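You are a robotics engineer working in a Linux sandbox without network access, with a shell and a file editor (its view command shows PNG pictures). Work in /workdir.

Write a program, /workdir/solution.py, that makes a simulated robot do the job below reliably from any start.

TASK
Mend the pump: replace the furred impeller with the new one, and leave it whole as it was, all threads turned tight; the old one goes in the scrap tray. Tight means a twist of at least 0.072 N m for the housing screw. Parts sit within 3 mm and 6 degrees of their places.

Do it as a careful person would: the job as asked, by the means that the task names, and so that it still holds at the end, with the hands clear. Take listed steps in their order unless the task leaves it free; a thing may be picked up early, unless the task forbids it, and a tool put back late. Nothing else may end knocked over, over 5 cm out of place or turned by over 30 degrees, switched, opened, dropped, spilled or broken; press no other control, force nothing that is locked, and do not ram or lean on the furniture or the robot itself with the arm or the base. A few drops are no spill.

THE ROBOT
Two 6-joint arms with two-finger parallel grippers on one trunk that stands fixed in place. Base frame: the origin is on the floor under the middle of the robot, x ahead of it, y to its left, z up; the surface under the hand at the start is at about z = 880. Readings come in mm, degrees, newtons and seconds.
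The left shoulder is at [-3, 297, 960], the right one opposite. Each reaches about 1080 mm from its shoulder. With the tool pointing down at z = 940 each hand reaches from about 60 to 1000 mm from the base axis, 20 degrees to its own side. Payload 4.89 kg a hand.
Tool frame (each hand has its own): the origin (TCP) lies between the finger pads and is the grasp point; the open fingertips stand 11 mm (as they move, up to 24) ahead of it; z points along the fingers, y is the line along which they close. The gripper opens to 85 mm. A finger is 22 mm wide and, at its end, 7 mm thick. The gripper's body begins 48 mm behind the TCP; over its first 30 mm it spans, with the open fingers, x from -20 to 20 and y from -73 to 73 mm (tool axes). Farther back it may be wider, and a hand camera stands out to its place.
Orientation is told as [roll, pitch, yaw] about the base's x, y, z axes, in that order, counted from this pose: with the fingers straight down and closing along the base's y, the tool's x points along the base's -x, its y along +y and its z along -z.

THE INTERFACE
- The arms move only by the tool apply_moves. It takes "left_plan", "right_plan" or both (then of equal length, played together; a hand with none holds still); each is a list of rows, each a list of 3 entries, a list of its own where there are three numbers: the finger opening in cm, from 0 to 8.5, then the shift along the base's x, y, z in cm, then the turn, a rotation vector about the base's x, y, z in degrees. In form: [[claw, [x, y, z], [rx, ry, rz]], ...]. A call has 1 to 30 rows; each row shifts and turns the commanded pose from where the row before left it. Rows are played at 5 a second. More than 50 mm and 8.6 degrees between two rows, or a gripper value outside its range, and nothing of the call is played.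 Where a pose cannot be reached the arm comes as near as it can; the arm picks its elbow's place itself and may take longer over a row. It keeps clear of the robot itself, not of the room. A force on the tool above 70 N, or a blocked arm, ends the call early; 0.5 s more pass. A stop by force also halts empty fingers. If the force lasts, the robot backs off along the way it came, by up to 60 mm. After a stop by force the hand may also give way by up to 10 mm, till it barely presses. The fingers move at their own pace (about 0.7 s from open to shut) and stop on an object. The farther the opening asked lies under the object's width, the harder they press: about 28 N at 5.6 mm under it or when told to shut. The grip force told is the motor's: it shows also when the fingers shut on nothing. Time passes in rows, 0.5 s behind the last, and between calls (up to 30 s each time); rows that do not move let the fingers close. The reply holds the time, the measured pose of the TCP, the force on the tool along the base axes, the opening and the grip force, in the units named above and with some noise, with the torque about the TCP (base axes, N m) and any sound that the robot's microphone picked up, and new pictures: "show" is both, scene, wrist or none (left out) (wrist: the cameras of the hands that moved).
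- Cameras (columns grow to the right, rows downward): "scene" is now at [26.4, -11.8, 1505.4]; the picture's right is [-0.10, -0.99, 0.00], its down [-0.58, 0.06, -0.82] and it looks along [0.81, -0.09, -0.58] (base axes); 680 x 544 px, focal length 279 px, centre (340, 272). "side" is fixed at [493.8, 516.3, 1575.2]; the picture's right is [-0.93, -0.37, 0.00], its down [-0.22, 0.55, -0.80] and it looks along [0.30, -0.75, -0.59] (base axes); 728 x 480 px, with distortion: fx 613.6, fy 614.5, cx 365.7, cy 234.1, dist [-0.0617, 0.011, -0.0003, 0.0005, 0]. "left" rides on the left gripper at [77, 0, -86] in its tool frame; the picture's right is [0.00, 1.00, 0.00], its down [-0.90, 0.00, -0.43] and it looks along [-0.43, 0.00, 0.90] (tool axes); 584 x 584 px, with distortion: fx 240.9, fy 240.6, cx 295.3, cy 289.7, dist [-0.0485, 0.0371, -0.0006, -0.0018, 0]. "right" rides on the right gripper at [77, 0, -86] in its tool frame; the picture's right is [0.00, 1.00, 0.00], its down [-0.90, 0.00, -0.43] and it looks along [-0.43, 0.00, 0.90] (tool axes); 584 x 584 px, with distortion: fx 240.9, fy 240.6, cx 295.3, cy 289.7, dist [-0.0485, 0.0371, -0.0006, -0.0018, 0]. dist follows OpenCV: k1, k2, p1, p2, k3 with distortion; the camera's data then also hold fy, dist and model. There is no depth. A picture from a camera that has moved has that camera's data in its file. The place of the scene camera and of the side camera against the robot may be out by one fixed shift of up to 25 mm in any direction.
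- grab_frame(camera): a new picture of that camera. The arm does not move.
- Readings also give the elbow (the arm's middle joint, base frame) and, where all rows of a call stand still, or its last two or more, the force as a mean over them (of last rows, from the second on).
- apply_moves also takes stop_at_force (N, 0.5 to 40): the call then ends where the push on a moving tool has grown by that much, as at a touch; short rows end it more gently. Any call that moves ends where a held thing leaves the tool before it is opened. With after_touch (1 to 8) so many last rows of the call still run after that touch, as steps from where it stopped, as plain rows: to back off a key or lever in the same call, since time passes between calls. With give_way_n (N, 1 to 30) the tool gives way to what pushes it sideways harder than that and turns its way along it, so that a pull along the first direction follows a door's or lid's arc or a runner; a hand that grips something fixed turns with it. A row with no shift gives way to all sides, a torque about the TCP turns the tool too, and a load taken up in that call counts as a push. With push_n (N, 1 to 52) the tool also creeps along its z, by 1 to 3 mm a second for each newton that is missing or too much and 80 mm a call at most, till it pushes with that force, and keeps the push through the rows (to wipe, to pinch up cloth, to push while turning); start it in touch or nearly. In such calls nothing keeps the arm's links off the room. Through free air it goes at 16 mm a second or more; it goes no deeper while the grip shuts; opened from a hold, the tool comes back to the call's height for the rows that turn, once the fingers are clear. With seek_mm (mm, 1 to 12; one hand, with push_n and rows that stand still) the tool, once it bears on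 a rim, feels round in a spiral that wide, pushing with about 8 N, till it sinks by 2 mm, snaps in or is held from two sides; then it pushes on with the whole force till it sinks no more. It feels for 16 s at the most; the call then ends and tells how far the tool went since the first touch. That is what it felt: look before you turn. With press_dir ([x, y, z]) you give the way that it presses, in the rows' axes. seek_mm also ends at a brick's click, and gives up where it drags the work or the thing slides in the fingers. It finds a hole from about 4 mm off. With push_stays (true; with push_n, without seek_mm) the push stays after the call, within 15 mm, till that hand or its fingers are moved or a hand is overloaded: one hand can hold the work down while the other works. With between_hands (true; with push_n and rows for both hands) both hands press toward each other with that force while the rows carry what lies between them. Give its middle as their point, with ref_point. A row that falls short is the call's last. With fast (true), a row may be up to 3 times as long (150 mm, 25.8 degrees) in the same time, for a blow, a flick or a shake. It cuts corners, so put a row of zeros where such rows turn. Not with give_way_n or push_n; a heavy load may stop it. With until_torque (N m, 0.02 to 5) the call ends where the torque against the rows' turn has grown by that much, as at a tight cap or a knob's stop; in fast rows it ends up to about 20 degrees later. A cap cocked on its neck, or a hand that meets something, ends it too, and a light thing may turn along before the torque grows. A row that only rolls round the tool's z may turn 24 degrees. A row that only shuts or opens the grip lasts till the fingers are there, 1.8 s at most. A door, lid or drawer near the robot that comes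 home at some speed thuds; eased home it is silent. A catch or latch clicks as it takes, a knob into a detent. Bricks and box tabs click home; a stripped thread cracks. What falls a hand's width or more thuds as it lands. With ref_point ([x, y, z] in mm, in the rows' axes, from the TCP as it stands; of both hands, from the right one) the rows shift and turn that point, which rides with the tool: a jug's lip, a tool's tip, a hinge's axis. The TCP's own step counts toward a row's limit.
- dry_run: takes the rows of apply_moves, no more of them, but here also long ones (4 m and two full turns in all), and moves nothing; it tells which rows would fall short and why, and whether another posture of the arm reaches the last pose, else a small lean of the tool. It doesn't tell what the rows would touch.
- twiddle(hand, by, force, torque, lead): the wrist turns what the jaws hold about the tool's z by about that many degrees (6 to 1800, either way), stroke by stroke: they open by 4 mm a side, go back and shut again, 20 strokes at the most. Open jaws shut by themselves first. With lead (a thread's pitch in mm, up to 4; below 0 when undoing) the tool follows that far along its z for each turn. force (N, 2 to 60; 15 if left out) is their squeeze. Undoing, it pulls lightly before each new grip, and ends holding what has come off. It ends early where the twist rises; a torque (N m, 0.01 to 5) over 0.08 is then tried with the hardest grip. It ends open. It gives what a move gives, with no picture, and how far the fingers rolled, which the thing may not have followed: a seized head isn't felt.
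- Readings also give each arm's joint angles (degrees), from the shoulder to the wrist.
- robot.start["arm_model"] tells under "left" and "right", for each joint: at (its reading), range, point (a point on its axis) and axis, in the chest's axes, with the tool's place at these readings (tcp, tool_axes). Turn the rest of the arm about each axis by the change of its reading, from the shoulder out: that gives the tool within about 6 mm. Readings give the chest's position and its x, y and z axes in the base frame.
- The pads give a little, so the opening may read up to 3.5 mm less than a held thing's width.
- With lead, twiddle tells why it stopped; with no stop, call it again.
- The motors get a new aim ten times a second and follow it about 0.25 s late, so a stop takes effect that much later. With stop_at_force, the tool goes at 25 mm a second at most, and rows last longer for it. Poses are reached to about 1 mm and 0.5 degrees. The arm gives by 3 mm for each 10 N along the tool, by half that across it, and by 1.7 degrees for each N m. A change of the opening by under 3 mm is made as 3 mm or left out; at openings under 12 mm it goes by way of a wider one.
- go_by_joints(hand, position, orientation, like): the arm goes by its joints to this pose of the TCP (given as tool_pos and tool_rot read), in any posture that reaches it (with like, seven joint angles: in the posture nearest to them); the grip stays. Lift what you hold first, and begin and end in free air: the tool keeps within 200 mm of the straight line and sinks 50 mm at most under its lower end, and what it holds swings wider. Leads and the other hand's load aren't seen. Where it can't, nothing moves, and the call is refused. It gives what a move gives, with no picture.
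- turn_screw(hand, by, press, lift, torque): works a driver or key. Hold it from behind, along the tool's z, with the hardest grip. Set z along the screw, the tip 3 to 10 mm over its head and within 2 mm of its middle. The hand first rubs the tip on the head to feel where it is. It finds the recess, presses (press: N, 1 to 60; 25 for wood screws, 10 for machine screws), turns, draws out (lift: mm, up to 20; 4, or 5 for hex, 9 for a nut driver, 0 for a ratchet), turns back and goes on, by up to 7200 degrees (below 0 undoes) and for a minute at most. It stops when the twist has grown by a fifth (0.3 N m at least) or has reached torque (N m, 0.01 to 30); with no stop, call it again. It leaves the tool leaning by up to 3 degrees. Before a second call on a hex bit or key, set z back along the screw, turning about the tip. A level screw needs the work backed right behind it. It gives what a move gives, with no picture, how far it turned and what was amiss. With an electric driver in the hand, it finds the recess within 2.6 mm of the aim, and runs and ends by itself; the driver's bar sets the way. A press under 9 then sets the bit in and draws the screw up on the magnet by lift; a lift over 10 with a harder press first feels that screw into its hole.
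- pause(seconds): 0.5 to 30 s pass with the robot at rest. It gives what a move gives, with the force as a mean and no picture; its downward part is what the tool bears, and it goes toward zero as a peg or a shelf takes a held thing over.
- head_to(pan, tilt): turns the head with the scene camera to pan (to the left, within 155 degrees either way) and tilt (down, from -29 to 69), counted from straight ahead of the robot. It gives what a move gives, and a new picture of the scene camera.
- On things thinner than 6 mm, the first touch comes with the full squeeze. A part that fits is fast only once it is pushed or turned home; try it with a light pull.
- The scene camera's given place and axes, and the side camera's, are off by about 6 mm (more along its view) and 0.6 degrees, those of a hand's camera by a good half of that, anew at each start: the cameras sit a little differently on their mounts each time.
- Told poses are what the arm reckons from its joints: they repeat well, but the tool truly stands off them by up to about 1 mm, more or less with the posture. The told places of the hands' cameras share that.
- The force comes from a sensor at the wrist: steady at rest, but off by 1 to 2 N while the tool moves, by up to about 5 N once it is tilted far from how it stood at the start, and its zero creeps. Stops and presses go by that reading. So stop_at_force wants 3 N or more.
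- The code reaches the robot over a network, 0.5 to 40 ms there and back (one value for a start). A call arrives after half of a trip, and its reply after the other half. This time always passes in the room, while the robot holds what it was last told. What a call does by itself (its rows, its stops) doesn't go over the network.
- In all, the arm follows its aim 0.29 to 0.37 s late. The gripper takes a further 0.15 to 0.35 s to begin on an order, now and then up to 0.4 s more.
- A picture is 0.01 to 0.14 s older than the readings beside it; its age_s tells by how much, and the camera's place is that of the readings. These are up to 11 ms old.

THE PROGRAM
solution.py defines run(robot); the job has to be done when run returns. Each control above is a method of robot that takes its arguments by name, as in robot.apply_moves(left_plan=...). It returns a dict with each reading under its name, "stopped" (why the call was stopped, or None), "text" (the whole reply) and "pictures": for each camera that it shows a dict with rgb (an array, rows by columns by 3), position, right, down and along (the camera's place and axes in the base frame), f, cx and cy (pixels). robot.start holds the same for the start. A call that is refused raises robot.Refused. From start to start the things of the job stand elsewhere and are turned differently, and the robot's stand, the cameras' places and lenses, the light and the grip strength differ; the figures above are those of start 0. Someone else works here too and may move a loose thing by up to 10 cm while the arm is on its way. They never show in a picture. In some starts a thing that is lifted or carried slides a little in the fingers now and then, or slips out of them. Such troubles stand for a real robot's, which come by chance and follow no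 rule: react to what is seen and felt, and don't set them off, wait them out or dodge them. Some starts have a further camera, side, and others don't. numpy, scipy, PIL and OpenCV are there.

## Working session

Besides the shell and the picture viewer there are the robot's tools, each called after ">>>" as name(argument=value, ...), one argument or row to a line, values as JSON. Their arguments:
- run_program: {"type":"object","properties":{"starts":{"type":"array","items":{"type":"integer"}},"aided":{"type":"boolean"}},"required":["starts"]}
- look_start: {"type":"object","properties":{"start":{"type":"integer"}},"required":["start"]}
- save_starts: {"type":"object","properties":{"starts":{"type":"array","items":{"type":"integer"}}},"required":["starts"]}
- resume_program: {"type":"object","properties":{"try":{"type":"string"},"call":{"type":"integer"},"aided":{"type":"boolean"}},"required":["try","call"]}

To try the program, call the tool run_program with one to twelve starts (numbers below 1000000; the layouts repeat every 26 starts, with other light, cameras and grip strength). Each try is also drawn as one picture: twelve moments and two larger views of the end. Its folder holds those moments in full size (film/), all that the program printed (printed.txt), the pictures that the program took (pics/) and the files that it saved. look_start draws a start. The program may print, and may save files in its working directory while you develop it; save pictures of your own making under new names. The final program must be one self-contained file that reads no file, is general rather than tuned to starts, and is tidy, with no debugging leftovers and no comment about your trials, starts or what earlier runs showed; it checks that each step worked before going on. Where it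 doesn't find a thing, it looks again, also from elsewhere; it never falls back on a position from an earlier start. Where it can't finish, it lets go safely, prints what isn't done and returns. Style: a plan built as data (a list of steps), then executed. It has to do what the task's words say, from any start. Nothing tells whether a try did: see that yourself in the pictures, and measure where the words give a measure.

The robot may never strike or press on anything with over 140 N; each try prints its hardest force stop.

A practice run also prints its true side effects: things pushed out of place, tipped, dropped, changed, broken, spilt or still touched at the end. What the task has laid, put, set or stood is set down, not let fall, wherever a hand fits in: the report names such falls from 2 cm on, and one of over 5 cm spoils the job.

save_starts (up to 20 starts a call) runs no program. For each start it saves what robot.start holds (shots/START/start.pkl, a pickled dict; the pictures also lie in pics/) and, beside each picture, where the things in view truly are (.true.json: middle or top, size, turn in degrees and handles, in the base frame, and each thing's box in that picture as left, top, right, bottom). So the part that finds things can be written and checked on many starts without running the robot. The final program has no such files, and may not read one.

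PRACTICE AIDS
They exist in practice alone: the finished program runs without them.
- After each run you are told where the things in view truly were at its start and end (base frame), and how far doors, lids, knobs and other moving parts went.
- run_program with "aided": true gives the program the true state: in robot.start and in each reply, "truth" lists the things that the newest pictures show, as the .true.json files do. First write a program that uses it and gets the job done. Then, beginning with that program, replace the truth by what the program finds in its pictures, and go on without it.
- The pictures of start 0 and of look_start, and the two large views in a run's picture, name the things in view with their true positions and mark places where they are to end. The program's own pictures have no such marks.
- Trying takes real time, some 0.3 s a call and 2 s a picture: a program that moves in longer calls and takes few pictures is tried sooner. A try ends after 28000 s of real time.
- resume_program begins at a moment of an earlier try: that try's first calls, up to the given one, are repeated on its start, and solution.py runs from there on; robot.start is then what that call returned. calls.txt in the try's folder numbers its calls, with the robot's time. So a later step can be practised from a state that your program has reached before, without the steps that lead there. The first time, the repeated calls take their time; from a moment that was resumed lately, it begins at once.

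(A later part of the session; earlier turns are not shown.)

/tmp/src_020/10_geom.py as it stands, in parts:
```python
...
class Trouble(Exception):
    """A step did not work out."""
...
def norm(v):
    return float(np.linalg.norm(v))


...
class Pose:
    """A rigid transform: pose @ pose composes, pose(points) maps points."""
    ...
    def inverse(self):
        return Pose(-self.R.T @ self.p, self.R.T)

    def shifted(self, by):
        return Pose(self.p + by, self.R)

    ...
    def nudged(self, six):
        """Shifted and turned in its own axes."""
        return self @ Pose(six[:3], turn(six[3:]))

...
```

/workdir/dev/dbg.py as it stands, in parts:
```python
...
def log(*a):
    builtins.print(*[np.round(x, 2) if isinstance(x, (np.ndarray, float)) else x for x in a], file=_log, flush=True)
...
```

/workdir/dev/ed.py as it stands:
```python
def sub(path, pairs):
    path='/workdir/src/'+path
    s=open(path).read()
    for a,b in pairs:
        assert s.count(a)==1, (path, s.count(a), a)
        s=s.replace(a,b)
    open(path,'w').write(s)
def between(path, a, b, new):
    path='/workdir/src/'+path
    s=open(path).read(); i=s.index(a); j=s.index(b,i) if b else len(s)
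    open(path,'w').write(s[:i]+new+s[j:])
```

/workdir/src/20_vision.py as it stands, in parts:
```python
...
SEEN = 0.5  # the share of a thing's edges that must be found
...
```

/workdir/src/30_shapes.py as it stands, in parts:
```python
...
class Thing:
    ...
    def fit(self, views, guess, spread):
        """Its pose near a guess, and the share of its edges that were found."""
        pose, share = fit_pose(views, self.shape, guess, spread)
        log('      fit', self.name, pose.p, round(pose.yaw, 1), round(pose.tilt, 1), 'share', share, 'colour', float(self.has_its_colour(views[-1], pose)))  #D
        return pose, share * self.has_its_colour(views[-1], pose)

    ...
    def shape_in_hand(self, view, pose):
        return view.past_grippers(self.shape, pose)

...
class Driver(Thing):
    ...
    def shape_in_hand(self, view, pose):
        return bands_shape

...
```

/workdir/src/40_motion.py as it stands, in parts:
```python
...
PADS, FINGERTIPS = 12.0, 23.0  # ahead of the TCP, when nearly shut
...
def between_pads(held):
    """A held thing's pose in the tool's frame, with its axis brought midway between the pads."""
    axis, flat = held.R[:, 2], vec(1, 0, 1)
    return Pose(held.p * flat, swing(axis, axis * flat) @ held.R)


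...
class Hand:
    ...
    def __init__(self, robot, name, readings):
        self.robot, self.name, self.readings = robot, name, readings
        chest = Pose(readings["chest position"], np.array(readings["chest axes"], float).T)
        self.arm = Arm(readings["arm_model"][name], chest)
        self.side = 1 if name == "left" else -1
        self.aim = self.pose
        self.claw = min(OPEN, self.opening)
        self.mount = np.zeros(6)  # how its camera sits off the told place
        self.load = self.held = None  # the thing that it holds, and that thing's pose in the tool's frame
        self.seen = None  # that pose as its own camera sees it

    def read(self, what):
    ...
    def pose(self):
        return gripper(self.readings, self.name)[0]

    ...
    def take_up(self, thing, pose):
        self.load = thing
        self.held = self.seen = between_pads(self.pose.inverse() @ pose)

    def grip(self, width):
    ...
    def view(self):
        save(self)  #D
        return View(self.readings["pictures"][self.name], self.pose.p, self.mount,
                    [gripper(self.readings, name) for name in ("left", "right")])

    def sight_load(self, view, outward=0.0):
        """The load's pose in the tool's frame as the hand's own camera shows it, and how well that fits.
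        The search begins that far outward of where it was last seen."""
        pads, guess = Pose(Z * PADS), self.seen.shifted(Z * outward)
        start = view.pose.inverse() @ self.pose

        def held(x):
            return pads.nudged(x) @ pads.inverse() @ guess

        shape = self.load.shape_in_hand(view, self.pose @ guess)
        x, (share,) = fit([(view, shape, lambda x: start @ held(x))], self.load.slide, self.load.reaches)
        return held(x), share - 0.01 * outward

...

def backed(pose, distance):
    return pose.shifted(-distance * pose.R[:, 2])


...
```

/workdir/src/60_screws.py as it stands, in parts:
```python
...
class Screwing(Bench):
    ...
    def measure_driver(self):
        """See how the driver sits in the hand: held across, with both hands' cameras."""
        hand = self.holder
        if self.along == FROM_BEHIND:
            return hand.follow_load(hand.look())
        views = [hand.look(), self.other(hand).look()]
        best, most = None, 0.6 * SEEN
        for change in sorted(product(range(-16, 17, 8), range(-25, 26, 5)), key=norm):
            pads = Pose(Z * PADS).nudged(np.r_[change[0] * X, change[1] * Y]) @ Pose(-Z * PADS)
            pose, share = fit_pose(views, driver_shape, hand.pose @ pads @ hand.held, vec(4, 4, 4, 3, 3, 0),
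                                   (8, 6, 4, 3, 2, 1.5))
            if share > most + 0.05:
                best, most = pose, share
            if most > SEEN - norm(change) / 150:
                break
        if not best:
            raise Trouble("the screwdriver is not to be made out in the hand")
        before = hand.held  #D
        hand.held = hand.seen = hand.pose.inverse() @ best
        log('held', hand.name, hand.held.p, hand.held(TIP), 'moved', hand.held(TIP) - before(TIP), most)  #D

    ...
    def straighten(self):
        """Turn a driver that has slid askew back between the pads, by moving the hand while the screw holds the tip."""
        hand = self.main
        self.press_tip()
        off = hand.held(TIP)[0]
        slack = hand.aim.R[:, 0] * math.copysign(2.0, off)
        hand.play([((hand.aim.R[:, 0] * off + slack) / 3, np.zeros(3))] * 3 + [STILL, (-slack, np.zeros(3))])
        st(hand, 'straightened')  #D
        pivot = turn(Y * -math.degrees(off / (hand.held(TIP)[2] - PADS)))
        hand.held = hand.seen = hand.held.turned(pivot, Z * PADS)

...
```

```bash
cd /workdir && cat dev/t23.py; cat dev/core.py | head -60; cat dev/ed.py; for r in runs/020* runs/021*; do echo $r; grep -h -A0 "left \[" $r/log.txt | tr -s ' ' | tr '\n' ';'; echo; done
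```

```text
import sys
sys.path.insert(0,'/workdir/dev')
from t21 import *
rows={}
for run in sys.argv[1:]:
    for part,pose,a,b in cases(run):
        va,vb=rv(run,a),rv(run,b); held=between_pads(tool_of(va,va.hand).inverse()@pose)
        sp=vec(2,1,2,0.3,3,2)
        w,hw=max(((w,h-0.01*dz) for dz in (0,3,6,9) for w,h in [sight(part,vb,held.shifted(Z*dz),(5,4,3,2,1.5),sp)]),key=lambda t:t[1])
        w=between_pads(w); top=Z*part.height
        rows.setdefault((part.name[:6],pose.p[2]>930),[]).append(f'{run[9:]}:{(w.p-held.p)[0]:.1f},{(w(top)-held(top))[0]:.1f},z{(w.p-held.p)[2]:.1f},y{(held.inverse()@w).yaw:.1f},{hw:.2f}')
for k,v in rows.items(): print(k,'  '.join(v))
import glob, pickle, os
from PIL import Image, ImageDraw
for _f in sorted(glob.glob('/workdir/src/*.py')): exec(compile(open(_f).read(), _f, 'exec'))
from cam import zoom, mont
def load(p): return pickle.load(open(p if p.endswith('.pkl') else p+'.pkl','rb'))
def overlay(view, items, k=3, box=None, reach=1.5):
    """items: (shape, pose)"""
    allp=[]; data=[]
    for shape,pose in items:
        seen=view.pose.inverse()@pose; s=view.past_grippers(shape,pose)(seen.inverse().p)
        px,n=in_picture(view,seen,s); g,_,f=find_edges(view,seen,s,reach); data.append((px,g,f)); allp.append(px[view.inside(px)])
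    if box is None:
        a=np.vstack(allp); lo=np.maximum(a.min(0)-12,0).astype(int); hi=np.minimum(a.max(0)+12,view.rgb.shape[1::-1]).astype(int); box=(*lo,*hi)
    if k>20: k=max(1,int(k/max(box[2]-box[0],box[3]-box[1])))
    im=np.array(zoom(view.rgb,box,k,0))
    for px,g,f in data:
        for a,b,c in zip(px,g,f):
            q=np.int32((a-box[:2]+.5)*k*16)
            cv2.circle(im,tuple(q),20,(0,255,0) if c and norm(a-b)<.8 else (255,0,255),-1,cv2.LINE_AA,4)
    return im
def hv(path,h,mount=np.zeros(6)):
    p=load(path); return View(p,np.array(p['reading'][h+'_tool_pos']),mount)
def sv(s,h,mount=np.zeros(6)):
    d=load(f'/workdir/shots/{s}/start'); return View(d['pictures'][h],np.array(d[h+'_tool_pos']) if h in('left','right') else None,mount)
def rv(run,i):
    p=load(f'/workdir/runs/{run}/v{i:03d}'); h=p['hand']; v=View(p,np.array(p['reading'][h+'_tool_pos']),p['mount']); v.reading=p['reading']; v.hand=h; v.grippers=[(tool_of(v,n),v.reading[n+'_opening']) for n in ('left','right')]
    return v
def tool_of(v,h):
    r=v.reading; return Pose(r[h+'_tool_pos'],Rotation.from_euler('xyz',r[h+'_tool_rot'],degrees=True).as_matrix()@DOWN)
np.set_printoptions(suppress=True,linewidth=200)
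def log(*a): print(*[np.round(x, 2) if isinstance(x, (np.ndarray, float)) else x for x in a])
def sub(path, pairs):
    path='/workdir/src/'+path
    s=open(path).read()
    for a,b in pairs:
        assert s.count(a)==1, (path, s.count(a), a)
        s=s.replace(a,b)
    open(path,'w').write(s)
def between(path, a, b, new):
    path='/workdir/src/'+path
    s=open(path).read(); i=s.index(a); j=s.index(b,i) if b else len(s)
    open(path,'w').write(s[:i]+new+s[j:])
runs/020_start0
calib left [-8. 0. 0.] [ 3.17 1.51 -2.18 0.48 0.35 0.24 2.53 8.21 -0.26 0.01 -0.05 0.56 0.12 0.08 0. 0. 0. -0.1 ] [0.74 0.86 0.95 0.54 0.77 0.91 0.7 0.74 0.96];--;grip t 99.9 left [656.0, 5.0, 1104.3] [-60.0, 0.3, 0.2] F [4.2, 1.5, 1.4] T [0.15, 0.4, -0.8] op 27.6 27.9 J 91.0 13.7 ;--;held left [-85.9 -1.45 5.93] [118.58 0.58 7.19] moved [-0.02 -0.33 0.09] 0.59;--;grip t 391.2 left [656.0, 2.9, 1106.7] [-0.9, -45.1, -89.0] F [2.1, 0.4, 1.2] T [0.11, 0.42, -0.43] op 27.6 27.8 J 83.2 -74.8 ;--; left [-0.29 0.52 -0. ];--; left [0.72 0.41 0.1 ];--; left [ 0.67 -0.09 0.38];--; left [-0.24 -0.37 20.01];--; left [-0.04 -0.7 -0.58];--; left [-0.19 -0.07 -0.1 ];--; left [-0.52 0.51 -0.1 ];--;held left [-85.6 -0.84 6. ] [118.9 -0. 6.62] moved [0.03 0.49 0.91] 0.58;--;grip t 967.1 left [654.6, 4.3, 1105.9] [0.9, -44.7, -91.4] F [3.3, 0.2, 0.9] T [0.03, 0.4, -0.4] op 27.6 27.8 J 83.5 -76.6 ;--;held left [-86.36 -1.07 8.88] [118.13 0.06 8.5 ] moved [0.44 0.33 0.52] 0.52;
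runs/020_start1
calib left [-4. 0. 0.] [ 0.25 3.1 -4.45 -0.12 0.06 0.17 3.81 0.11 0.66 -0.04 0. -0.35 0.44 -0.02 0. 0. 0. 0.02] [0.87 0.84 0.91 0.72 0.97 0.99 0.83 0.89 0.96];--;grip t 96.0 left [655.8, 32.2, 1132.9] [-45.5, 0.2, -0.3] F [0.1, -0.6, -1.2] T [-0.1, 0.07, 0.06] op 29.3 28.1 J 82.0 10.4 ;--;held left [ 0.79 -0.16 -39.94] [ 0.24 -1.25 164.56] moved [-0.11 0.03 0.21] 0.69;--;held left [ 0.62 0.26 -40.46] [ -0.14 -1.69 164.03] moved [-0.38 -0.44 -0.52] 0.57;--;held left [ 1.11 -0.17 -40.78] [ 0.07 -1.21 163.71] moved [ 0.21 0.48 -0.32] 0.53;--;held left [ -0.06 -0.68 -41.23] [ 1.19 -1.01 163.27] moved [-0.26 -0.77 -0.41] 0.54;--;grip t 456.0 left [793.3, 29.6, 1040.2] [0.2, -5.0, -28.3] F [0.2, -0.4, 0.4] T [0.06, 0.02, 0.0] op 31.7 28.8 J 40.9 -9.7 ;--;put t 475.1 left [655.4, 84.5, 964.4] [0.1, -5.2, -28.3] F [-0.4, -0.5, 0.8] T [0.08, -0.06, 0.02] op 31.7 28.4 J 86.2 -10.5 stopped in row 28 (left hand): the force on the tool changed by as much as was asked; the commanded pose now lies on the row's line, as far along as the tool got; left [0.02 0.04 0.2 ];--;grip t 497.2 left [795.4, 28.7, 1015.0] [-0.1, -0.3, -28.1] F [-0.3, 0.0, 1.1] T [-0.02, -0.05, -0.01] op 16.1 28.9 J 34.9 -9.4 ;--;put t 513.1 left [664.8, 183.3, 938.8] [-0.1, -0.3, -28.1] F [-0.1, -0.3, 1.1] T [0.02, 0.01, 0.02] op 16.1 28.8 J 90.1 -18.8 stopped in row 16 (left hand): the force on the tool changed by as much as was asked; the commanded pose now lies on the row's line, as far along as the tool got; left [-0.56 0.02 -0.2 ];--;grip t 532.3 left [795.6, 29.1, 992.8] [-0.1, 0.0, -28.0] F [0.0, -0.1, 0.8] T [0.01, -0.02, -0.02] op 15.1 28.8 J 38.0 -9.3 ;--;put t 547.6 left [804.7, 219.5, 930.6] [0.3, -0.1, 1.7] F [-0.1, -0.2, 0.7] T [0.03, -0.03, 0.0] op 15.1 28.6 J 64.1 6.9 stopped in row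 15 (left hand): the force on the tool changed by as much as was asked; the commanded pose now lies on the row's line, as far along as the tool got; left [ 0.13 -0.05 -0.11];--;grip t 573.7 left [701.5, -114.5, 923.3] [12.5, -14.1, -41.2] F [0.5, -0.1, 0.3] T [-0.02, 0.11, 0.0] op 16.1 29.3 J 64.8 -7.5 ;--;put t 588.8 left [795.3, 29.4, 993.6] [0.1, 0.4, -45.9] F [-0.1, 0.0, 1.5] T [0.0, -0.03, 0.01] op 16.1 28.7 J 37.2 -27.1 stopped in row 15 (left hand): the force on the tool changed by as much as was asked; the commanded pose now lies on the row's line, as far along as the tool got; left [-0.24 0.29 0.45];--;grip t 611.6 left [664.4, 183.8, 938.8] [0.2, -0.1, -21.1] F [-0.2, 0.1, 0.4] T [-0.03, -0.05, 0.0] op 16.1 28.8 J 90.0 -11.6 ;--;put t 627.5 left [796.0, 28.8, 1014.9] [0.2, 0.0, -21.6] F [-0.2, 0.2, 1.1] T [-0.04, -0.01, 0.01] op 16.1 29.1 J 34.1 -2.8 stopped in row 16 (left hand): the force on the tool changed by as much as was asked; the commanded pose now lies on the row's line, as far along as the tool got; left [ 0.65 -0.49 0.1 ];--;grip t 651.5 left [654.1, 84.7, 964.6] [-0.2, -5.2, -29.6] F [0.0, -0.1, 1.1] T [0.05, 0.11, -0.02] op 31.7 28.9 J 86.4 -11.8 ;--;put t 669.9 left [792.9, 30.5, 1051.7] [-0.1, -5.3, -29.9] F [-0.7, -0.2, 0.0] T [0.08, -0.01, 0.04] op 31.7 28.5 J 39.7 -11.5 stopped in row 23 (left hand): the force on the tool changed by as much as was asked; the commanded pose now lies on the row's line, as far along as the tool got; left [-0.02 -0.29 11.11];seek t 688.1 left [791.7, 30.0, 1038.9] [0.1, -5.6, -26.1] F [-1.2, 3.2, 7.0] T [-0.05, -0.05, 0.23] op 31.2 28.5 J 42.7 -7.5 ;--; left [-0.61 -0.55 -1.68];--;grip t 720.8 left [653.4, 31.9, 1132.4] [-45.0, -0.4, 0.4] F [0.3, 1.0, -1.5] T [0.03, 0.12, -0.02] op 29.3 28.8 J 83.1 11.6 ;--;held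 left [ -0.05 -0.43 -40.05] [ 0.35 -1.07 164.44] moved [-0.45 -0.85 0.42] 0.66;--;held left [ 0.43 0.09 -40.2 ] [ 0.03 -1.35 164.29] moved [-0.32 -0.28 -0.15] 0.52;--;held left [ -1.18 -0.84 -40.63] [ 3.24 -0.12 163.82] moved [ 0.49 -0.09 -0.79] 0.63;
runs/020_start11
calib left [-12. 0. 0.] [ 1.99 1.25 0.05 0.37 0.24 0.15 0.14 2.02 -0.98 -0. 0.05 -0.22 -0.39 -0.47 0. 0. 0. -0.05] [0.78 0.85 1. 0.73 0.7 1. 0.75 0.72 0.96];--;grip t 98.5 left [704.9, 4.1, 1102.2] [-59.9, -0.1, 1.3] F [0.7, 0.1, 0.0] T [-0.14, 0.09, 0.27] op 27.5 29.0 J 83.3 15.0 ;--;held left [-85.49 -1.38 7.67] [118.97 0.5 4.28] moved [-0.28 0.94 -0.63] 0.58;--;grip t 386.6 left [704.7, 3.2, 1104.3] [-0.2, -44.5, -89.8] F [1.6, 1.0, -0.4] T [-0.08, 0.02, 0.04] op 27.5 28.6 J 74.1 -76.3 ;--; left [0.37 0.64 0.1 ];--; left [0.37 0.29 1.97];--; left [ 0.18 -0.08 -0.61];--; left [0.56 0.1 0.1 ];--; left [ 0.27 0.04 -0.3 ];--; left [ 0.1 -0.01 0.1 ];--;held left [-86.09 -1.05 7.57] [118.41 0.11 8.37] moved [-0.03 -0.05 -0.24] 0.61;--;grip t 944.6 left [704.6, 5.2, 1104.3] [0.1, -45.0, -89.5] F [1.4, 0.4, -0.1] T [-0.02, 0.08, -0.04] op 27.5 28.4 J 75.1 -75.8 ;--;held left [-86.04 -1.22 8.61] [118.45 0.51 8.53] moved [ 0.15 -0.27 1.63] 0.55;
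runs/020_start16
calib left [-4. 0. 0.] [-2.29 1.92 -4.24 -0.09 0.3 0.04 3.63 2.15 -1.62 -0.06 0.03 -0.24 0.45 -0.12 0. 0. 0. 0.04] [0.88 0.83 0.93 0.73 0.96 1. 0.85 0.78 0.82];--;grip t 100.1 left [656.7, 32.4, 1133.3] [-44.0, -0.2, -0.5] F [-1.8, 2.3, -1.2] T [0.0, -0.1, 0.09] op 29.1 21.7 J 81.3 10.5 ;--;held left [ 3.62 0.45 -39.38] [ -3.74 -1.22 164.98] moved [-4.69 -0.53 0.04] 0.42;--;held left [ 0.55 0.37 -38.44] [ 0.6 -0.78 166.06] moved [4.34 0.44 1.08] 0.49;--;grip t 150.8 left [654.6, 31.1, 1131.2] [-45.0, 0.1, 0.8] F [-1.7, 2.7, -0.7] T [-0.01, -0.15, 0.11] op 29.1 22.2 J 82.8 12.3 ;--;held left [ -0.61 0.3 -40.09] [ 0.31 -0.49 164.4 ] moved [0.43 0.09 0.37] 0.47;--;held left [ -0.56 0.1 -47.42] [ 2.09 -0.4 157.06] moved [ 1.08 -0.35 -3.14] 0.39;--;held left [ -0.5 0.27 -47.23] [ 1.9 -0.29 157.26] moved [-0.19 0.11 0.2 ] 0.38;--;grip t 330.0 left [656.1, 32.1, 1132.9] [-43.6, -0.4, 0.1] F [-0.5, 3.1, -1.4] T [-0.21, 0.01, 0.0] op 29.1 21.7 J 81.6 11.4 ;--;held left [ 0.82 0.66 -39.45] [ -0.46 -1.67 165.03] moved [-0.17 -0.71 1.07] 0.41;--;held left [ 0.5 1.05 -39.77] [ -0.39 -2.51 164.69] moved [ 0.07 -0.83 -0.34] 0.4;--;held left [ 2.65 0.34 -48.26] [ -3.28 -0.81 156.15] moved [-6.35 -0.63 -8.55] 0.54;--;held left [ 3.02 0.59 -48.31] [ -3.44 -0.95 156.08] moved [-0.16 -0.14 -0.08] 0.57;--;grip t 585.3 left [653.9, 33.6, 1131.5] [-45.2, -0.5, 0.0] F [-1.6, 0.2, 0.9] T [-0.25, -0.01, 0.11] op 29.1 21.7 J 83.0 10.8 ;--;held left [ -4.76 0.13 -39.69] [ 5.12 -1.24 164.57] moved [ 5.96 -0.6 -0.06] 0.35;--;held left [ -0.5 0.12 -39.54] [ -0.7 -0.16 164.96] moved [-5.81 1.08 0.4 ] 0.38;--;grip t 633.1 left [654.9, 33.1, 1131.0] [-44.6, -0.1, 0.1] F [-1.8, 2.3, -0.4] T [0.07, -0.13, 0.08] op 29.1 21.7 J 82.4 11.0 ;--;held left [ 0.31 -1.2 -49.89] [ 1.72 -1.48 154.6 ]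 moved [ 0.29 -0.13 -9.13] 0.44;--;held left [ -0.22 0.61 -40.18] [ 1.86 -1.54 164.3 ] moved [ 0.14 -0.06 9.7 ] 0.41;--;grip t 683.8 left [654.6, 32.4, 1131.7] [-44.8, -0.2, 0.4] F [-2.0, 1.4, 0.2] T [-0.11, -0.2, 0.09] op 29.1 21.7 J 82.7 11.5 ;--;held left [ 0.18 0.15 -40.43] [ -1.86 -0.69 164.06] moved [-1.58 0.01 0.1 ] 0.48;--;held left [ -0.63 0.25 -41.51] [ -0.01 -0.47 162.99] moved [-0.03 -0.26 0.89] 0.4;--;grip t 801.0 left [794.1, 31.6, 1039.3] [0.1, -4.7, -28.4] F [-0.3, -0.1, 0.6] T [0.04, -0.01, -0.03] op 31.7 22.0 J 40.7 -9.9 ;--;put t 820.1 left [657.4, 82.3, 963.0] [-0.1, -5.0, -28.3] F [-0.7, -0.4, 0.6] T [0.08, -0.1, 0.01] op 31.7 21.5 J 85.6 -10.4 stopped in row 28 (left hand): the force on the tool changed by as much as was asked; the commanded pose now lies on the row's line, as far along as the tool got; left [-0.07 -1.02 -0.29];--;grip t 842.2 left [795.6, 30.0, 1013.2] [0.1, -0.1, -27.6] F [-0.5, 0.1, 0.6] T [0.02, -0.07, 0.02] op 16.1 21.5 J 34.9 -8.9 ;--;put t 857.7 left [664.7, 179.0, 937.4] [0.1, -0.1, -27.6] F [-0.9, -0.3, 1.6] T [0.06, -0.07, -0.01] op 16.1 21.6 J 89.7 -17.8 stopped in row 16 (left hand): the force on the tool changed by as much as was asked; the commanded pose now lies on the row's line, as far along as the tool got; left [-0.4 -0.98 0.2 ];--;grip t 876.1 left [796.1, 30.3, 992.5] [0.0, -0.1, -27.6] F [0.5, -0.9, 1.6] T [0.14, 0.1, -0.01] op 15.1 21.4 J 38.1 -9.0 ;--;put t 890.9 left [793.3, 168.0, 930.7] [-0.2, -0.1, -2.9] F [-0.4, -0.4, 1.1] T [0.09, -0.05, 0.01] op 15.1 21.6 J 63.1 6.1 stopped in row 16 (left hand): the force on the tool changed by as much as was asked; the commanded pose now lies on the row's line, as far along as the tool got; left [ 0.25 -0.47 -0.19];--;grip t 916.6 left [703.7, -97.0, 922.9] [13.3, -16.0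, -40.1] F [-0.4, -2.0, 1.5] T [0.29, 0.07, 0.09] op 16.1 22.3 J 69.0 -7.2 ;--;put t 931.5 left [795.6, 29.5, 992.6] [0.2, 0.0, -16.8] F [-0.7, 0.0, 1.1] T [0.09, -0.01, -0.01] op 16.1 21.5 J 38.0 2.0 stopped in row 16 (left hand): the force on the tool changed by as much as was asked; the commanded pose now lies on the row's line, as far along as the tool got; left [ 0.18 -0.85 1.11];--;grip t 954.8 left [664.5, 179.1, 937.1] [0.0, 0.0, -21.6] F [-0.8, -0.7, 2.5] T [0.16, -0.06, 0.01] op 16.1 21.8 J 89.7 -11.8 ;--;put t 970.3 left [794.8, 29.7, 1012.9] [0.2, -0.3, -21.6] F [-0.2, -0.3, 1.3] T [0.05, 0.05, -0.01] op 16.1 21.6 J 35.6 -2.8 stopped in row 16 (left hand): the force on the tool changed by as much as was asked; the commanded pose now lies on the row's line, as far along as the tool got; left [-0.14 -0.34 -0.2 ];--;grip t 994.5 left [657.8, 81.6, 963.5] [-0.1, -4.9, -29.6] F [-0.2, 0.0, 1.5] T [0.08, -0.03, -0.02] op 31.7 21.9 J 85.3 -11.6 ;--;put t 1012.9 left [794.6, 30.3, 1050.2] [0.1, -5.2, -29.9] F [-1.2, 0.3, 1.3] T [0.16, -0.1, 0.06] op 31.7 21.7 J 39.3 -11.5 stopped in row 23 (left hand): the force on the tool changed by as much as was asked; the commanded pose now lies on the row's line, as far along as the tool got; left [ 0.81 -0.42 10.71];--;seek t 1016.0 left [794.5, 30.8, 1039.0] [-0.5, -5.4, -29.8] F [-1.6, 0.0, 1.7] T [0.15, -0.1, 0.06] op 31.7 21.9 J 41.6 -11.6 stopped in row 2 (left hand): it sank and bears again, or is held from two sides; the commanded pose is now the measured one;--; left [ 0.52 -0.84 -0.48];--;grip t 1048.0 left [653.6, 32.9, 1133.1] [-43.8, 0.5, 0.2] F [-1.9, 2.7, -0.3] T [0.08, -0.13, 0.11] op 29.1 21.7 J 81.6 11.4 ;--;held left [ 0.46 -0.25 -48.36] [ -0.93 -2.39 156.12] moved [ 0.42 -0.19 -8.15] 0.44;--;held left [ 0.17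 -1.58 -49.95] [ -1.05 -1.63 154.55] moved [-0.11 0.76 -1.58] 0.41;--;grip t 1096.1 left [655.6, 25.6, 1123.3] [-44.2, -0.7, -0.3] F [-1.4, 2.8, -0.6] T [0.08, -0.09, 0.08] op 29.1 22.0 J 82.7 11.5 ;--;held left [ 0.66 -0.9 -47.7 ] [ -0.35 -0.72 156.79] moved [-0.31 0.62 -6.87] 0.44;--;held left [ 0.81 -1.78 -48.86] [ -0.23 -0.7 155.64] moved [ 0.12 0.01 -1.16] 0.38;--;grip t 1145.6 left [654.6, 27.4, 1125.5] [-44.3, -0.3, 0.2] F [-1.3, 2.2, -1.0] T [0.05, -0.06, 0.06] op 29.1 21.3 J 82.9 12.0 ;--;held left [ -0.32 0.39 -38.87] [ -0.34 0.48 165.63] moved [0.04 1.15 1.52] 0.36;--;held left [ -0.06 -1.08 -49.57] [ -0.19 -0.83 154.93] moved [ 0.33 -0.75 -8.19] 0.4;--;held left [ -0.28 -1.8 -50.75] [ -0.31 -0.69 153.74] moved [-0.12 0.14 -1.19] 0.43;--;grip t 1327.9 left [654.9, 27.3, 1126.2] [-43.9, -0.4, 0.4] F [-1.2, 3.2, -0.5] T [0.01, -0.1, 0.09] op 29.1 21.3 J 82.7 12.4 ;--;held left [ -0.26 0.23 -38.74] [ -0.66 -0.11 165.76] moved [-0.82 0.27 1.85] 0.46;
< truncated lines 63-68 >
... line, as far along as the tool got; left [ 0.11 -0.45 0.1 ];--;grip t 457.6 left [745.7, 80.3, 993.0] [0.1, -0.3, -26.7] F [0.3, -0.6, 0.6] T [0.07, 0.02, 0.01] op 15.2 22.4 J 60.0 -10.4 ;--;put t 473.1 left [754.4, 269.3, 931.0] [0.3, -0.2, 3.1] F [0.9, -0.5, 1.0] T [0.06, 0.14, 0.01] op 15.2 23.0 J 78.3 4.6 stopped in row 16 (left hand): the force on the tool changed by as much as was asked; the commanded pose now lies on the row's line, as far along as the tool got; left [-0.31 -0.57 0.07];--;grip t 498.3 left [679.4, -21.0, 926.6] [-0.1, -0.4, -75.3] F [0.4, 0.1, 0.3] T [-0.02, 0.04, 0.02] op 14.7 22.9 J 67.4 -50.2 ;--;put t 511.6 left [746.0, 80.0, 1012.7] [-0.1, -0.4, -39.6] F [0.6, -0.5, -0.1] T [0.07, 0.08, 0.01] op 14.7 22.9 J 57.8 -23.4 stopped in row 7 (left hand): the force on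 the tool changed by as much as was asked; the commanded pose now lies on the row's line, as far along as the tool got; left [ 0.39 0.14 20.1 ];seek t 530.0 left [745.4, 79.9, 991.9] [0.3, -0.6, -37.3] F [6.6, -6.6, 8.2] T [-0.03, 0.03, 0.08] op 14.7 22.9 J 60.7 -21.0 ;--; left [ 0.06 0.18 -0.7 ];--;grip t 553.7 left [615.9, 209.8, 937.3] [-0.4, -0.1, -20.8] F [-0.4, -0.4, 0.5] T [0.06, -0.06, 0.03] op 16.1 23.2 J 99.9 -13.3 ;--;put t 569.4 left [746.9, 80.4, 1013.5] [-0.7, -0.1, -20.3] F [0.6, 0.4, 1.9] T [-0.07, 0.05, 0.01] op 16.1 22.9 J 57.3 -4.3 stopped in row 16 (left hand): the force on the tool changed by as much as was asked; the commanded pose now lies on the row's line, as far along as the tool got; left [ 0.34 -0.25 0.2 ];--;grip t 594.7 left [608.5, 79.4, 963.3] [0.1, -0.2, -31.7] F [-0.4, 0.2, 0.5] T [-0.05, 0.0, 0.01] op 31.9 22.6 J 88.7 -11.8 ;--;put t 614.0 left [746.2, 79.5, 1039.5] [0.3, -0.1, -31.7] F [0.1, 0.1, 1.6] T [0.03, -0.04, 0.01] op 31.9 23.4 J 53.9 -15.3 stopped in row 27 (left hand): the force on the tool changed by as much as was asked; the commanded pose now lies on the row's line, as far along as the tool got; left [0.02 0.1 0.2 ];--;grip t 644.1 left [607.1, 32.3, 1131.3] [-44.9, 0.3, 0.1] F [1.3, 2.1, 2.1] T [-0.01, 0.11, -0.13] op 29.3 22.6 J 90.2 12.0 ;--;held left [ -0.44 -0.46 -40.13] [ 0.37 -0.13 164.37] moved [0.07 0.68 0.34] 0.53;--;held left [ -0.88 -0.38 -41.04] [ 3.27 -0.4 163.41] moved [ 0.91 -0.33 -0.25] 0.59;--;held left [ -1.39 -0.51 -40.96] [ 3.29 -0.46 163.48] moved [ 0.02 -0.06 0.07] 0.63;--;grip t 838.3 left [605.5, 33.1, 1132.2] [-44.6, -0.5, 0.5] F [1.1, 3.9, 1.3] T [-0.27, 0.09, -0.09] op 29.3 23.0 J 91.0 12.6 ;--;held left [ -0.61 -0.51 -39.44] [ 1.11 -0.01 165.05] moved [-0.04 0.43 0.42] 0.57;--;held left [ -0.91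 -0.76 -39.74] [ 1.9 0.4 164.74] moved [-0.57 0.26 0.16] 0.52;
runs/020_start4
calib left [-40. 16. 0.] [-3.88 -0.53 -1.14 0.12 -0.13 -0.12 -4.22 -6.95 -1.61 -0.01 0.04 -0.09 -0.23 -1.13 0. 0. 0. 0.05] [0.82 0.85 0.99 0.75 0.65 0.92 0.77 0.72 1. ];--;grip t 100.0 left [704.0, 6.0, 1104.8] [-59.8, 0.1, 0.2] F [2.5, 1.5, 1.9] T [-0.1, 0.1, -0.46] op 27.3 42.6 J 82.3 12.6 ;--;held left [-87.01 -0.86 6.3 ] [117.48 0.44 5.22] moved [-0.87 0.74 -0.91] 0.62;--;grip t 265.6 left [705.9, 4.0, 1104.0] [-0.7, -44.8, -88.9] F [4.3, 0.5, 1.4] T [0.03, 0.12, -0.09] op 27.7 42.8 J 74.3 -75.6 ;--;held left [-85.43 -0.65 5.42] [119.07 -0.27 4.41] moved [-0.14 -0.37 -0.63] 0.61;--;grip t 439.2 left [706.9, 3.7, 1104.9] [0.0, -44.7, -89.7] F [2.2, 0.7, 1.3] T [0.08, 0.01, -0.11] op 27.7 42.9 J 74.0 -76.1 ;--;held left [-85.46 -0.55 6.4 ] [119.04 -0.27 5.98] moved [ 0.16 0.1 -0.18] 0.65;--;grip t 569.0 left [705.9, 5.2, 1103.8] [0.6, -44.9, -90.8] F [3.3, 0.9, 1.3] T [-0.06, 0.04, -0.05] op 27.3 43.2 J 74.3 -77.4 ;--;held left [-86.37 -0.07 6.32] [118.13 -0.44 5.9 ] moved [-0.34 0.14 0.39] 0.56;--;grip t 695.9 left [705.8, 4.6, 1105.4] [-0.4, -45.1, -89.7] F [3.7, 0.5, 1.7] T [0.11, 0.08, -0.13] op 27.3 42.8 J 74.0 -76.6 ;--; left [ 0.02 -0.31 0.1 ];--; left [0.37 0.06 1.83];--; left [-0.14 -0.12 -0.52];--; left [ 0.14 -0.32 -0. ];--; left [ 0.22 -0.61 3.14];--; left [-2.1 -2.75 4.02];--; left [ 0.29 -1.44 2.12];--; left [-0.03 0.13 0.4 ];--; left [-0.34 0.28 0.1 ];--;held left [-85.99 -0.78 5.75] [118.51 0.13 5.68] moved [-0.34 -0.48 0.1 ] 0.64;--;grip t 1339.8 left [704.1, 2.5, 1106.2] [-1.0, -44.4, -88.4] F [1.8, 0.2, 0.7] T [0.08, 0.11, -0.18] op 27.7 42.6 J 74.1 -75.0 ;--;held left [-85.44 0.76 5.94] [119.06 -0.29 7.13] moved [-0.01 -0.12 0.36] 0.48;
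runs/020_start7
calib left [ 4. -4. 0.] [-2.24 -0.03 -8.45 0.3 0.1 0.14 -4.32 4.55 -0.83 -0.05 -0.04 -0.43 0.26 -0.15 0. 0. 0. 0.16] [0.94 0.82 0.93 0.77 0.88 1. 0.87 0.81 0.99];--;grip t 95.8 left [604.4, 33.2, 1132.2] [-44.7, -1.3, 0.3] F [0.7, -0.3, -0.3] T [0.41, 0.11, -0.08] op 29.2 37.8 J 91.6 12.3 ;--;held left [ -0.61 -0.7 -40.79] [ 2.05 0.51 163.69] moved [ 0.58 1.25 -0.23] 0.38;--;held left [ 0.74 0.01 -41.22] [ -1.03 -1.06 163.27] moved [-3.08 -1.57 -0.42] 0.41;--;held left [ -1.49 -0.02 -43.99] [ 0.42 -0.52 160.5 ] moved [-0.37 -0.58 -1.06] 0.39;--;grip t 404.4 left [745.4, 80.6, 1039.2] [-0.2, 0.1, -26.2] F [-0.8, 0.8, 1.1] T [-0.11, -0.11, 0.02] op 31.7 37.6 J 54.0 -9.9 ;--;put t 423.5 left [610.1, 140.8, 963.3] [-0.2, -0.1, -26.7] F [-0.8, 0.9, 1.7] T [-0.02, -0.04, 0.06] op 31.7 38.0 J 93.9 -12.4 stopped in row 27 (left hand): the force on the tool changed by as much as was asked; the commanded pose now lies on the row's line, as far along as the tool got; left [0.55 0.03 0.1 ];--;grip t 444.8 left [745.7, 80.4, 1013.1] [0.2, -0.2, -26.0] F [-0.3, 1.1, 0.1] T [-0.16, -0.06, 0.01] op 16.0 38.2 J 57.7 -9.7 ;--;put t 460.4 left [616.5, 240.1, 937.5] [0.3, -0.5, -26.5] F [-0.5, 0.6, 0.3] T [-0.1, -0.08, 0.0] op 16.0 37.5 J 101.9 -21.8 stopped in row 16 (left hand): the force on the tool changed by as much as was asked; the commanded pose now lies on the row's line, as far along as the tool got; left [ 0.88 -0.38 0.4 ];--;grip t 479.7 left [745.6, 79.7, 991.8] [-0.2, -0.5, -26.1] F [-0.2, 0.6, 1.8] T [-0.01, -0.06, 0.0] op 14.8 38.1 J 60.3 -9.9 ;--;put t 494.9 left [755.3, 270.2, 930.0] [-0.1, -0.8, 3.3] F [-0.3, 0.5, 0.3] T [-0.07, -0.06, 0.01] op 14.8 37.6 J 79.0 4.5 stopped in row 15 (left hand): the force on the tool changed by as much as was asked; the commanded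 pose now lies on the row's line, as far along as the tool got; left [ 0.05 -0.37 0.16];--;grip t 520.4 left [737.5, -78.6, 925.9] [0.2, -0.2, -36.2] F [-0.5, 0.4, 0.4] T [-0.04, -0.06, 0.01] op 15.7 38.3 J 43.7 -9.0 ;--;put t 533.5 left [745.0, 80.5, 1012.5] [0.1, -2.5, -2.8] F [-0.6, 0.4, -0.1] T [-0.07, -0.07, -0.02] op 15.7 37.4 J 60.6 13.6 stopped in row 7 (left hand): the force on the tool changed by as much as was asked; the commanded pose now lies on the row's line, as far along as the tool got; left [-0.69 0.22 21.33];--;seek t 536.5 left [745.5, 80.5, 992.0] [0.1, -2.7, -2.8] F [-0.8, 0.7, 2.0] T [-0.08, -0.02, 0.01] op 15.1 37.8 J 63.1 13.7 stopped in row 2 (left hand): it sank and bears again, or is held from two sides; the commanded pose is now the measured one;--; left [-0.06 0.22 0.82];--;grip t 559.5 left [745.9, 80.0, 991.8] [-0.1, 0.3, -26.1] F [-0.4, 1.2, 1.7] T [-0.11, -0.08, 0.0] op 16.0 37.8 J 59.3 -9.9 ;--;put t 572.5 left [745.4, 79.7, 991.7] [-0.1, 0.3, -17.9] F [-1.4, 0.7, 0.9] T [-0.07, -0.17, 0.0] op 16.0 38.0 J 59.4 -1.6 stopped in row 16 (left hand): the force on the tool changed by as much as was asked; the commanded pose now lies on the row's line, as far along as the tool got; left [ 0.03 -0.55 -0.1 ];--;grip t 595.5 left [616.5, 239.5, 936.9] [-0.1, 0.3, -18.2] F [-1.2, 0.7, 2.1] T [-0.09, -0.16, -0.01] op 16.0 37.3 J 101.2 -13.5 ;--;put t 611.0 left [745.9, 80.2, 1013.0] [-0.2, 0.0, -17.8] F [-0.6, 0.5, 0.9] T [-0.06, -0.07, 0.0] op 16.0 37.4 J 57.3 -1.6 stopped in row 15 (left hand): the force on the tool changed by as much as was asked; the commanded pose now lies on the row's line, as far along as the tool got; left [ 0.76 -0.21 0.1 ];--;grip t 635.1 left [609.5, 140.2, 963.2] [0.0, 0.1, -27.3] F [-0.8, 0.6, 0.7] T [-0.08, -0.15, 0.0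] op 31.7 37.5 J 93.8 -12.9 ;--;put t 654.3 left [745.0, 80.6, 1039.1] [0.1, 0.5, -25.8] F [-0.6, 0.9, 0.7] T [-0.16, -0.16, 0.01] op 31.7 37.7 J 53.6 -9.5 stopped in row 28 (left hand): the force on the tool changed by as much as was asked; the commanded pose now lies on the row's line, as far along as the tool got; left [-0.7 0.73 -0.1 ];--;grip t 683.5 left [605.2, 32.2, 1131.4] [-43.8, 0.1, 0.0] F [0.0, 0.1, 0.1] T [-0.08, 0.11, 0.07] op 32.4 37.8 J 90.0 12.2 ;--;held left [ 0.17 -0.12 -40.33] [ 1.41 -1.27 164.17] moved [ 0.5 -0.04 -0.35] 0.53;--;held left [ 0.54 0.29 -40.7 ] [ 1.65 -1.05 163.8 ] moved [ 0.48 0.76 -1.41] 0.4;--;held left [ -0.31 0.22 -41.28] [ 2.31 -0.71 163.2 ] moved [ 0.66 0.34 -0.59] 0.45;
runs/020_start9
calib left [12. 0. 0.] [-0.21 3.26 -1.19 0.25 0.01 0.09 2.29 1.41 -0.57 -0.02 0.01 -0.02 0.27 0.06 0. 0. 0. 0.05] [0.83 0.95 0.95 0.67 0.94 0.92 0.8 0.87 1. ];--;grip t 97.3 left [653.9, 5.8, 1102.4] [-60.1, 0.2, 0.7] F [-0.3, 1.3, 1.6] T [-0.07, 0.0, 0.06] op 27.5 38.9 J 92.0 14.6 ;--;held left [-86.02 -2.44 7.08] [118.43 1.98 6.17] moved [ 0. 2.27 -0.17] 0.56;--;grip t 351.2 left [656.3, 4.5, 1103.1] [0.4, -44.9, -90.6] F [3.2, 0.9, 0.2] T [-0.02, 0.09, 0.07] op 27.3 39.1 J 83.6 -76.1 ;--;held left [-86.17 -0.89 4.91] [118.33 0.09 5.92] moved [-0.18 0. 1.56] 0.53;--;grip t 489.1 left [655.6, 2.2, 1104.2] [0.6, -45.0, -90.5] F [3.2, 1.2, 0.1] T [-0.03, 0.12, 0.04] op 27.5 38.6 J 83.7 -75.4 ;--; left [0.66 0.31 0. ];--; left [ 0.1 0.61 -0.1 ];--; left [ 0.48 0.26 -0.31];--; left [ 0.33 -0.38 -0.2 ];--; left [ 0.05 -0.71 -0.1 ];--; left [ 0.06 -0.41 0.1 ];--;held left [-85.12 -1.33 5.82] [119.37 0.29 6.73] moved [-0.18 0.94 1.01] 0.57;--;grip t 1085.4 left [655.3, 3.8, 1103.7] [-0.2, -45.2, -89.5] F [3.5, 0.9, 0.6] T [-0.01, 0.09, 0.04] op 27.3 38.1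 J 84.0 -75.0 ;--;held left [-86.46 -0.4 5.64] [118.04 -0.02 4.69] moved [-0.46 0.88 -0.67] 0.65;
runs/021_start16
calib left [-4. 0. 0.] [-2.17 1.97 -4.28 -0.08 0.3 0.14 3.55 1.96 -1.21 -0.06 0.04 -0.47 0.37 -0.2 0. 0. 0. 0.04] [0.88 0.82 0.92 0.73 0.95 1. 0.87 0.76 0.82];--;grip t 99.4 left [774.8, -79.3, 1058.5] [-44.8, -0.2, 0.1] F [-1.9, 2.4, -0.9] T [-0.03, -0.02, 0.04] op 28.9 22.0 J 56.2 20.7 ;--;grip t 365.2 left [792.9, 30.9, 1039.9] [0.0, -5.1, -28.0] F [0.0, 0.5, -0.1] T [0.06, 0.0, -0.02] op 31.7 22.4 J 41.4 -9.5 ;--;put t 384.2 left [655.4, 91.2, 963.9] [0.0, -5.1, -28.5] F [-1.0, -0.4, 2.0] T [-0.03, 0.04, -0.02] op 31.7 21.6 J 86.8 -11.3 stopped in row 27 (left hand): the force on the tool changed by as much as was asked; the commanded pose now lies on the row's line, as far along as the tool got; left [ 0.09 -0.24 -0. ];--;grip t 405.9 left [795.9, 30.3, 1013.6] [0.0, 0.1, -27.9] F [-0.1, -0.5, 0.8] T [0.11, -0.03, 0.02] op 16.1 22.0 J 34.3 -9.2 ;--;put t 421.6 left [665.6, 190.2, 937.7] [-0.1, 0.0, -28.4] F [-0.7, -0.6, 0.8] T [0.11, -0.04, 0.01] op 16.1 22.0 J 90.2 -19.6 stopped in row 16 (left hand): the force on the tool changed by as much as was asked; the commanded pose now lies on the row's line, as far along as the tool got; left [ 0.4 -0.28 0.1 ];--;grip t 440.6 left [795.6, 30.1, 992.4] [-0.2, 0.0, -27.7] F [0.3, 0.2, 0.3] T [-0.03, 0.06, 0.01] op 15.1 21.2 J 38.2 -9.1 ;--;put t 455.3 left [793.2, 168.6, 930.5] [-0.5, -0.1, -3.4] F [-0.2, -0.2, 0.8] T [0.02, -0.01, -0.01] op 15.1 21.6 J 63.2 5.5 stopped in row 16 (left hand): the force on the tool changed by as much as was asked; the commanded pose now lies on the row's line, as far along as the tool got; left [0.47 0.01 0.06];--;grip t 481.4 left [704.3, -96.6, 923.6] [13.4, -16.1, -40.3] F [-0.6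, -0.6, 1.6] T [0.12, -0.04, 0.04] op 16.1 21.7 J 69.2 -7.5 ;--;put t 496.2 left [795.6, 30.2, 993.5] [-0.1, 0.5, -17.2] F [0.6, 0.3, 0.9] T [-0.01, 0.1, 0.01] op 16.1 21.6 J 37.1 1.4 stopped in row 15 (left hand): the force on the tool changed by as much as was asked; the commanded pose now lies on the row's line, as far along as the tool got; left [-0.47 -0.03 1.32];--;grip t 519.5 left [665.5, 190.1, 937.6] [-0.4, 0.0, -20.6] F [0.6, -0.2, 0.6] T [0.05, 0.09, -0.01] op 16.1 21.7 J 90.2 -11.9 ;--;put t 535.2 left [795.8, 29.9, 1013.4] [-0.2, -0.3, -20.6] F [0.3, 0.1, 1.0] T [-0.01, 0.07, 0.0] op 16.1 21.3 J 35.3 -2.0 stopped in row 16 (left hand): the force on the tool changed by as much as was asked; the commanded pose now lies on the row's line, as far along as the tool got; left [ 0.26 -0.55 -0.2 ];--;grip t 559.7 left [655.6, 90.8, 964.6] [-0.2, -4.9, -28.4] F [-0.1, 0.0, 0.6] T [0.1, 0.02, 0.03] op 31.7 21.7 J 86.5 -11.2 ;--;put t 577.2 left [794.2, 31.7, 1043.5] [-0.3, -4.8, -27.8] F [-0.7, 1.0, -0.6] T [0.11, 0.03, 0.05] op 31.7 21.5 J 40.0 -9.5 stopped in row 26 (left hand): the force on the tool changed by as much as was asked; the commanded pose now lies on the row's line, as far along as the tool got; left [0.12 0.43 2.9 ];--;seek t 587.0 left [792.7, 31.5, 1038.7] [0.3, -5.8, -25.1] F [2.0, -0.1, 3.0] T [0.13, -0.01, 0.06] op 31.2 22.2 J 42.9 -6.5 stopped in row 2 (left hand): it sank and bears again, or is held from two sides; the commanded pose is now the measured one;--; left [ 0.41 0.48 -1.85];--;grip t 634.7 left [775.1, -78.1, 1056.8] [-44.8, 0.2, 0.3] F [-0.7, 1.2, -0.7] T [0.03, -0.18, 0.14] op 28.9 22.0 J 56.3 20.9 ;--;grip t 1193.7 left [774.0, -78.9, 1056.8] [-45.0, -0.6, 0.6] F [-1.9, 1.1, -0.4] T [-0.06, -0.15, 0.13] op 29.1 21.8 J 57.5 21.3 ;--;grip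 t 1262.1 left [774.6, -78.7, 1057.2] [-44.4, -0.6, 0.2] F [-2.0, 0.0, -0.4] T [0.15, -0.08, 0.1] op 29.1 21.9 J 56.7 20.8 ;--;grip t 1331.6 left [776.4, -78.8, 1057.2] [-44.8, -0.2, -0.4] F [-1.9, 0.8, -0.5] T [-0.07, -0.21, 0.15] op 29.1 22.0 J 55.7 19.9 ;--;grip t 1398.3 left [775.4, -78.9, 1057.8] [-44.9, 0.2, 0.5] F [-1.4, 2.1, -1.0] T [0.03, -0.03, 0.09] op 29.1 21.6 J 56.3 21.2 ;
runs/021_start4
calib left [-40. 12. 0.] [-3.8 -0.59 -1.18 0.11 -0.16 -0.09 -4.24 -3.43 -1.44 -0.02 0.04 -0.08 -0.2 -0.78 0. 0. 0. 0.02] [0.81 0.86 0.99 0.72 0.7 0.91 0.75 0.71 1. ];--;grip t 98.5 left [823.4, 18.9, 1088.0] [-59.9, -0.7, 0.3] F [2.2, 0.9, 1.4] T [0.04, 0.11, -0.45] op 27.3 43.1 J 58.2 9.1 ;--;held left [-86.64 -0.28 5.32] [117.86 0.1 5.39] moved [-0.17 -0.14 0.59] 0.61;--;grip t 379.5 left [825.8, 19.8, 1036.4] [-0.2, -45.5, -89.9] F [2.0, 1.2, 0.7] T [-0.05, 0.06, -0.17] op 27.3 42.5 J 54.1 -80.2 ;--; left [0.17 0.07 0.1 ];--; left [ 0.14 -0.1 0. ];--; left [-0.42 -0.14 -0.37];--; left [ 0.15 -0.35 -0.2 ];--; left [-0.12 -0.31 3.91];--; left [-1.87 -2.71 4.8 ];--; left [-0.31 -1.13 3.61];--; left [0.28 0.65 1.05];--; left [ 0.83 -0.48 -0.4 ];--;held left [-86.98 0.12 6.38] [117.51 0.14 4.25] moved [-0.33 0.24 -1.27] 0.56;--;grip t 988.0 left [824.7, 18.7, 1037.6] [-0.9, -46.1, -89.0] F [4.2, 0.3, 1.4] T [0.12, 0.05, -0.13] op 27.7 42.9 J 54.7 -79.6 ;--;held left [-86.36 -0.72 5.98] [118.12 1.89 4.72] moved [-0.37 1.32 0.36] 0.5;
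```

```bash
cd /workdir && python3 - <<'EOF'
import sys; sys.path.insert(0,'dev')
from ed import *
sub('40_motion.py',[
("""        self.seen = None  # that pose as its own camera sees it
""",""),
("""        self.load = thing
        self.held = self.seen = between_pads(self.pose.inverse() @ pose)
""","""        self.load, self.held = thing, between_pads(self.pose.inverse() @ pose)
"""),
])
between('40_motion.py','    def sight_load(','\n\ndef backed','''    def sight_load(self, view, outward):
        """The load's pose in the tool's frame as the hand's own camera shows it, and how well that fits.
        The search begins that far outward of where it was gripped."""
        pads, guess = Pose(Z * PADS), self.held.shifted(Z * outward)
        start = view.pose.inverse() @ self.pose

        def held(x):
            return pads.nudged(x) @ pads.inverse() @ guess

        shape = self.load.shape_in_hand(view, self.pose @ guess)
        x, (share,) = fit([(view, shape, lambda x: start @ held(x))], self.load.slide, self.load.reaches)
        return between_pads(held(x)), share - 0.01 * outward

    def follow_load(self, view):
        """Take note if a picture shows that the load has slid in the fingers."""
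        load = self.load
        seen, share = max((self.sight_load(view, outward) for outward in load.outward), key=lambda found: found[1])
        jump = np.linalg.norm(seen(load.outline) - self.held(load.outline), axis=1).max()
        log('      in hand', load.name, 'jump', jump, seen(Z * load.height) - self.held(Z * load.height), seen.p - self.held.p, (self.held.inverse() @ seen).yaw, 'pad', seen(Z * 61)[0], share)  #D
        if share < 0.4 * SEEN:
            raise Trouble(f"the {load.name} has moved in the fingers")
        if jump > load.least_slide:
            self.held = seen
''')
sub('60_screws.py',[("hand.held = hand.seen = hand.pose.inverse() @ best","hand.held = hand.pose.inverse() @ best"),
("hand.held = hand.seen = hand.held.turned","hand.held = hand.held.turned")])
EOF
grep -n "seen" src/*.py | grep -v "^src/20" | cut -c1-160; cat dev/t21.py | head -40
```

```text
src/30_shapes.py:115:    slide, least_slide = vec(2, 0.5, 2, 0.3, 3, 0.5), 2.5  # how it may move in a grip, and what can be seen of that
src/30_shapes.py:122:        self.pose = None  # where it was last seen
src/40_motion.py:257:        seen, share = max((self.sight_load(view, outward) for outward in load.outward), key=lambda found: found[1])
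src/40_motion.py:258:        jump = np.linalg.norm(seen(load.outline) - self.held(load.outline), axis=1).max()
src/40_motion.py:259:        log('      in hand', load.name, 'jump', jump, seen(Z * load.height) - self.held(Z * load.height), seen.p - self.held.p, (self.held.
src/40_motion.py:263:            self.held = seen
src/50_bench.py:107:            def board_seen(x, view=view):
src/50_bench.py:109:            terms += [(view, board_shape, board_seen),
src/50_bench.py:110:                      (view, housing_shape, lambda x, seen=board_seen: seen(x) @ Pose(Z * PLATE_TOP).nudged(x[12:])),
src/50_bench.py:159:            raise Trouble(f"the {thing.name} is no longer where it was seen")
src/70_job.py:58:        hand.seen, _ = hand.sight_load(hand.look())
src/70_job.py:121:            raise Trouble("the scrap tray is no longer where it was seen")
import core,re,sys,glob
from core import *
core.log=lambda *a: None
def nums(s): return [np.array(a.replace(',',' ').split(),float) for a in re.findall(r'\[([^]]*)\]',s)]
class R: pass
r=R(); r.start=load('/workdir/shots/0/start'); job=Job(r)
parts={p.name:p for p in (job.housing,job.strainer,job.old,job.new)}
def cases(run):
    pic=None; last=None; first=None; L=open(f'/workdir/runs/{run}/log.txt').read().split('\n')
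    for i,l in enumerate(L):
        w=l.split()
        if not w: continue
        if w[0]=='pic':
            pic=int(w[1])
            if first=='next': first=pic
        elif w[0]=='fit': last=l
        elif w[0]=='grip' and w[1]=='t': first='next'; fitl=last
        elif w[0]=='in' and 'screwdriver' not in l and first:
            name=l.split('hand ')[1].split(' jump')[0]; a=fitl.split(']')[1].split()
            if abs(float(a[1]))<3: yield parts[name],upright(nums(fitl)[0],float(a[0])),first,pic
            first=None
def sight(part,view,guess,reaches,spread=None):
    pads=Pose(Z*12); tool=tool_of(view,view.hand); start=view.pose.inverse()@tool
    held=lambda x: pads.nudged(x)@pads.inverse()@guess
    x,(sh,)=fit([(view,view.past_grippers(part.shape,tool@guess),lambda x:start@held(x))],part.slide if spread is None else spread,reaches); return held(x),sh
WIDE=(8,6,4,3,2,1.5)
if __name__=='__main__':
  for run in sys.argv[1:]:
    for part,pose,a,b in cases(run):
        va,vb=rv(run,a),rv(run,b); held=tool_of(va,va.hand).inverse()@pose
        s0,h0=sight(part,va,held,(3,2,1.5)); n,hn=sight(part,vb,s0,(2,1.5)); w,hw=sight(part,vb,s0,WIDE)
        print(run[4:],part.name[:6],a,b,'first',(s0.p-held.p).round(1),round(h0,2),'narrow',(n.p-s0.p).round(1),round(hn,2),'wide',(w.p-s0.p).round(1),round(hw,2))
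```

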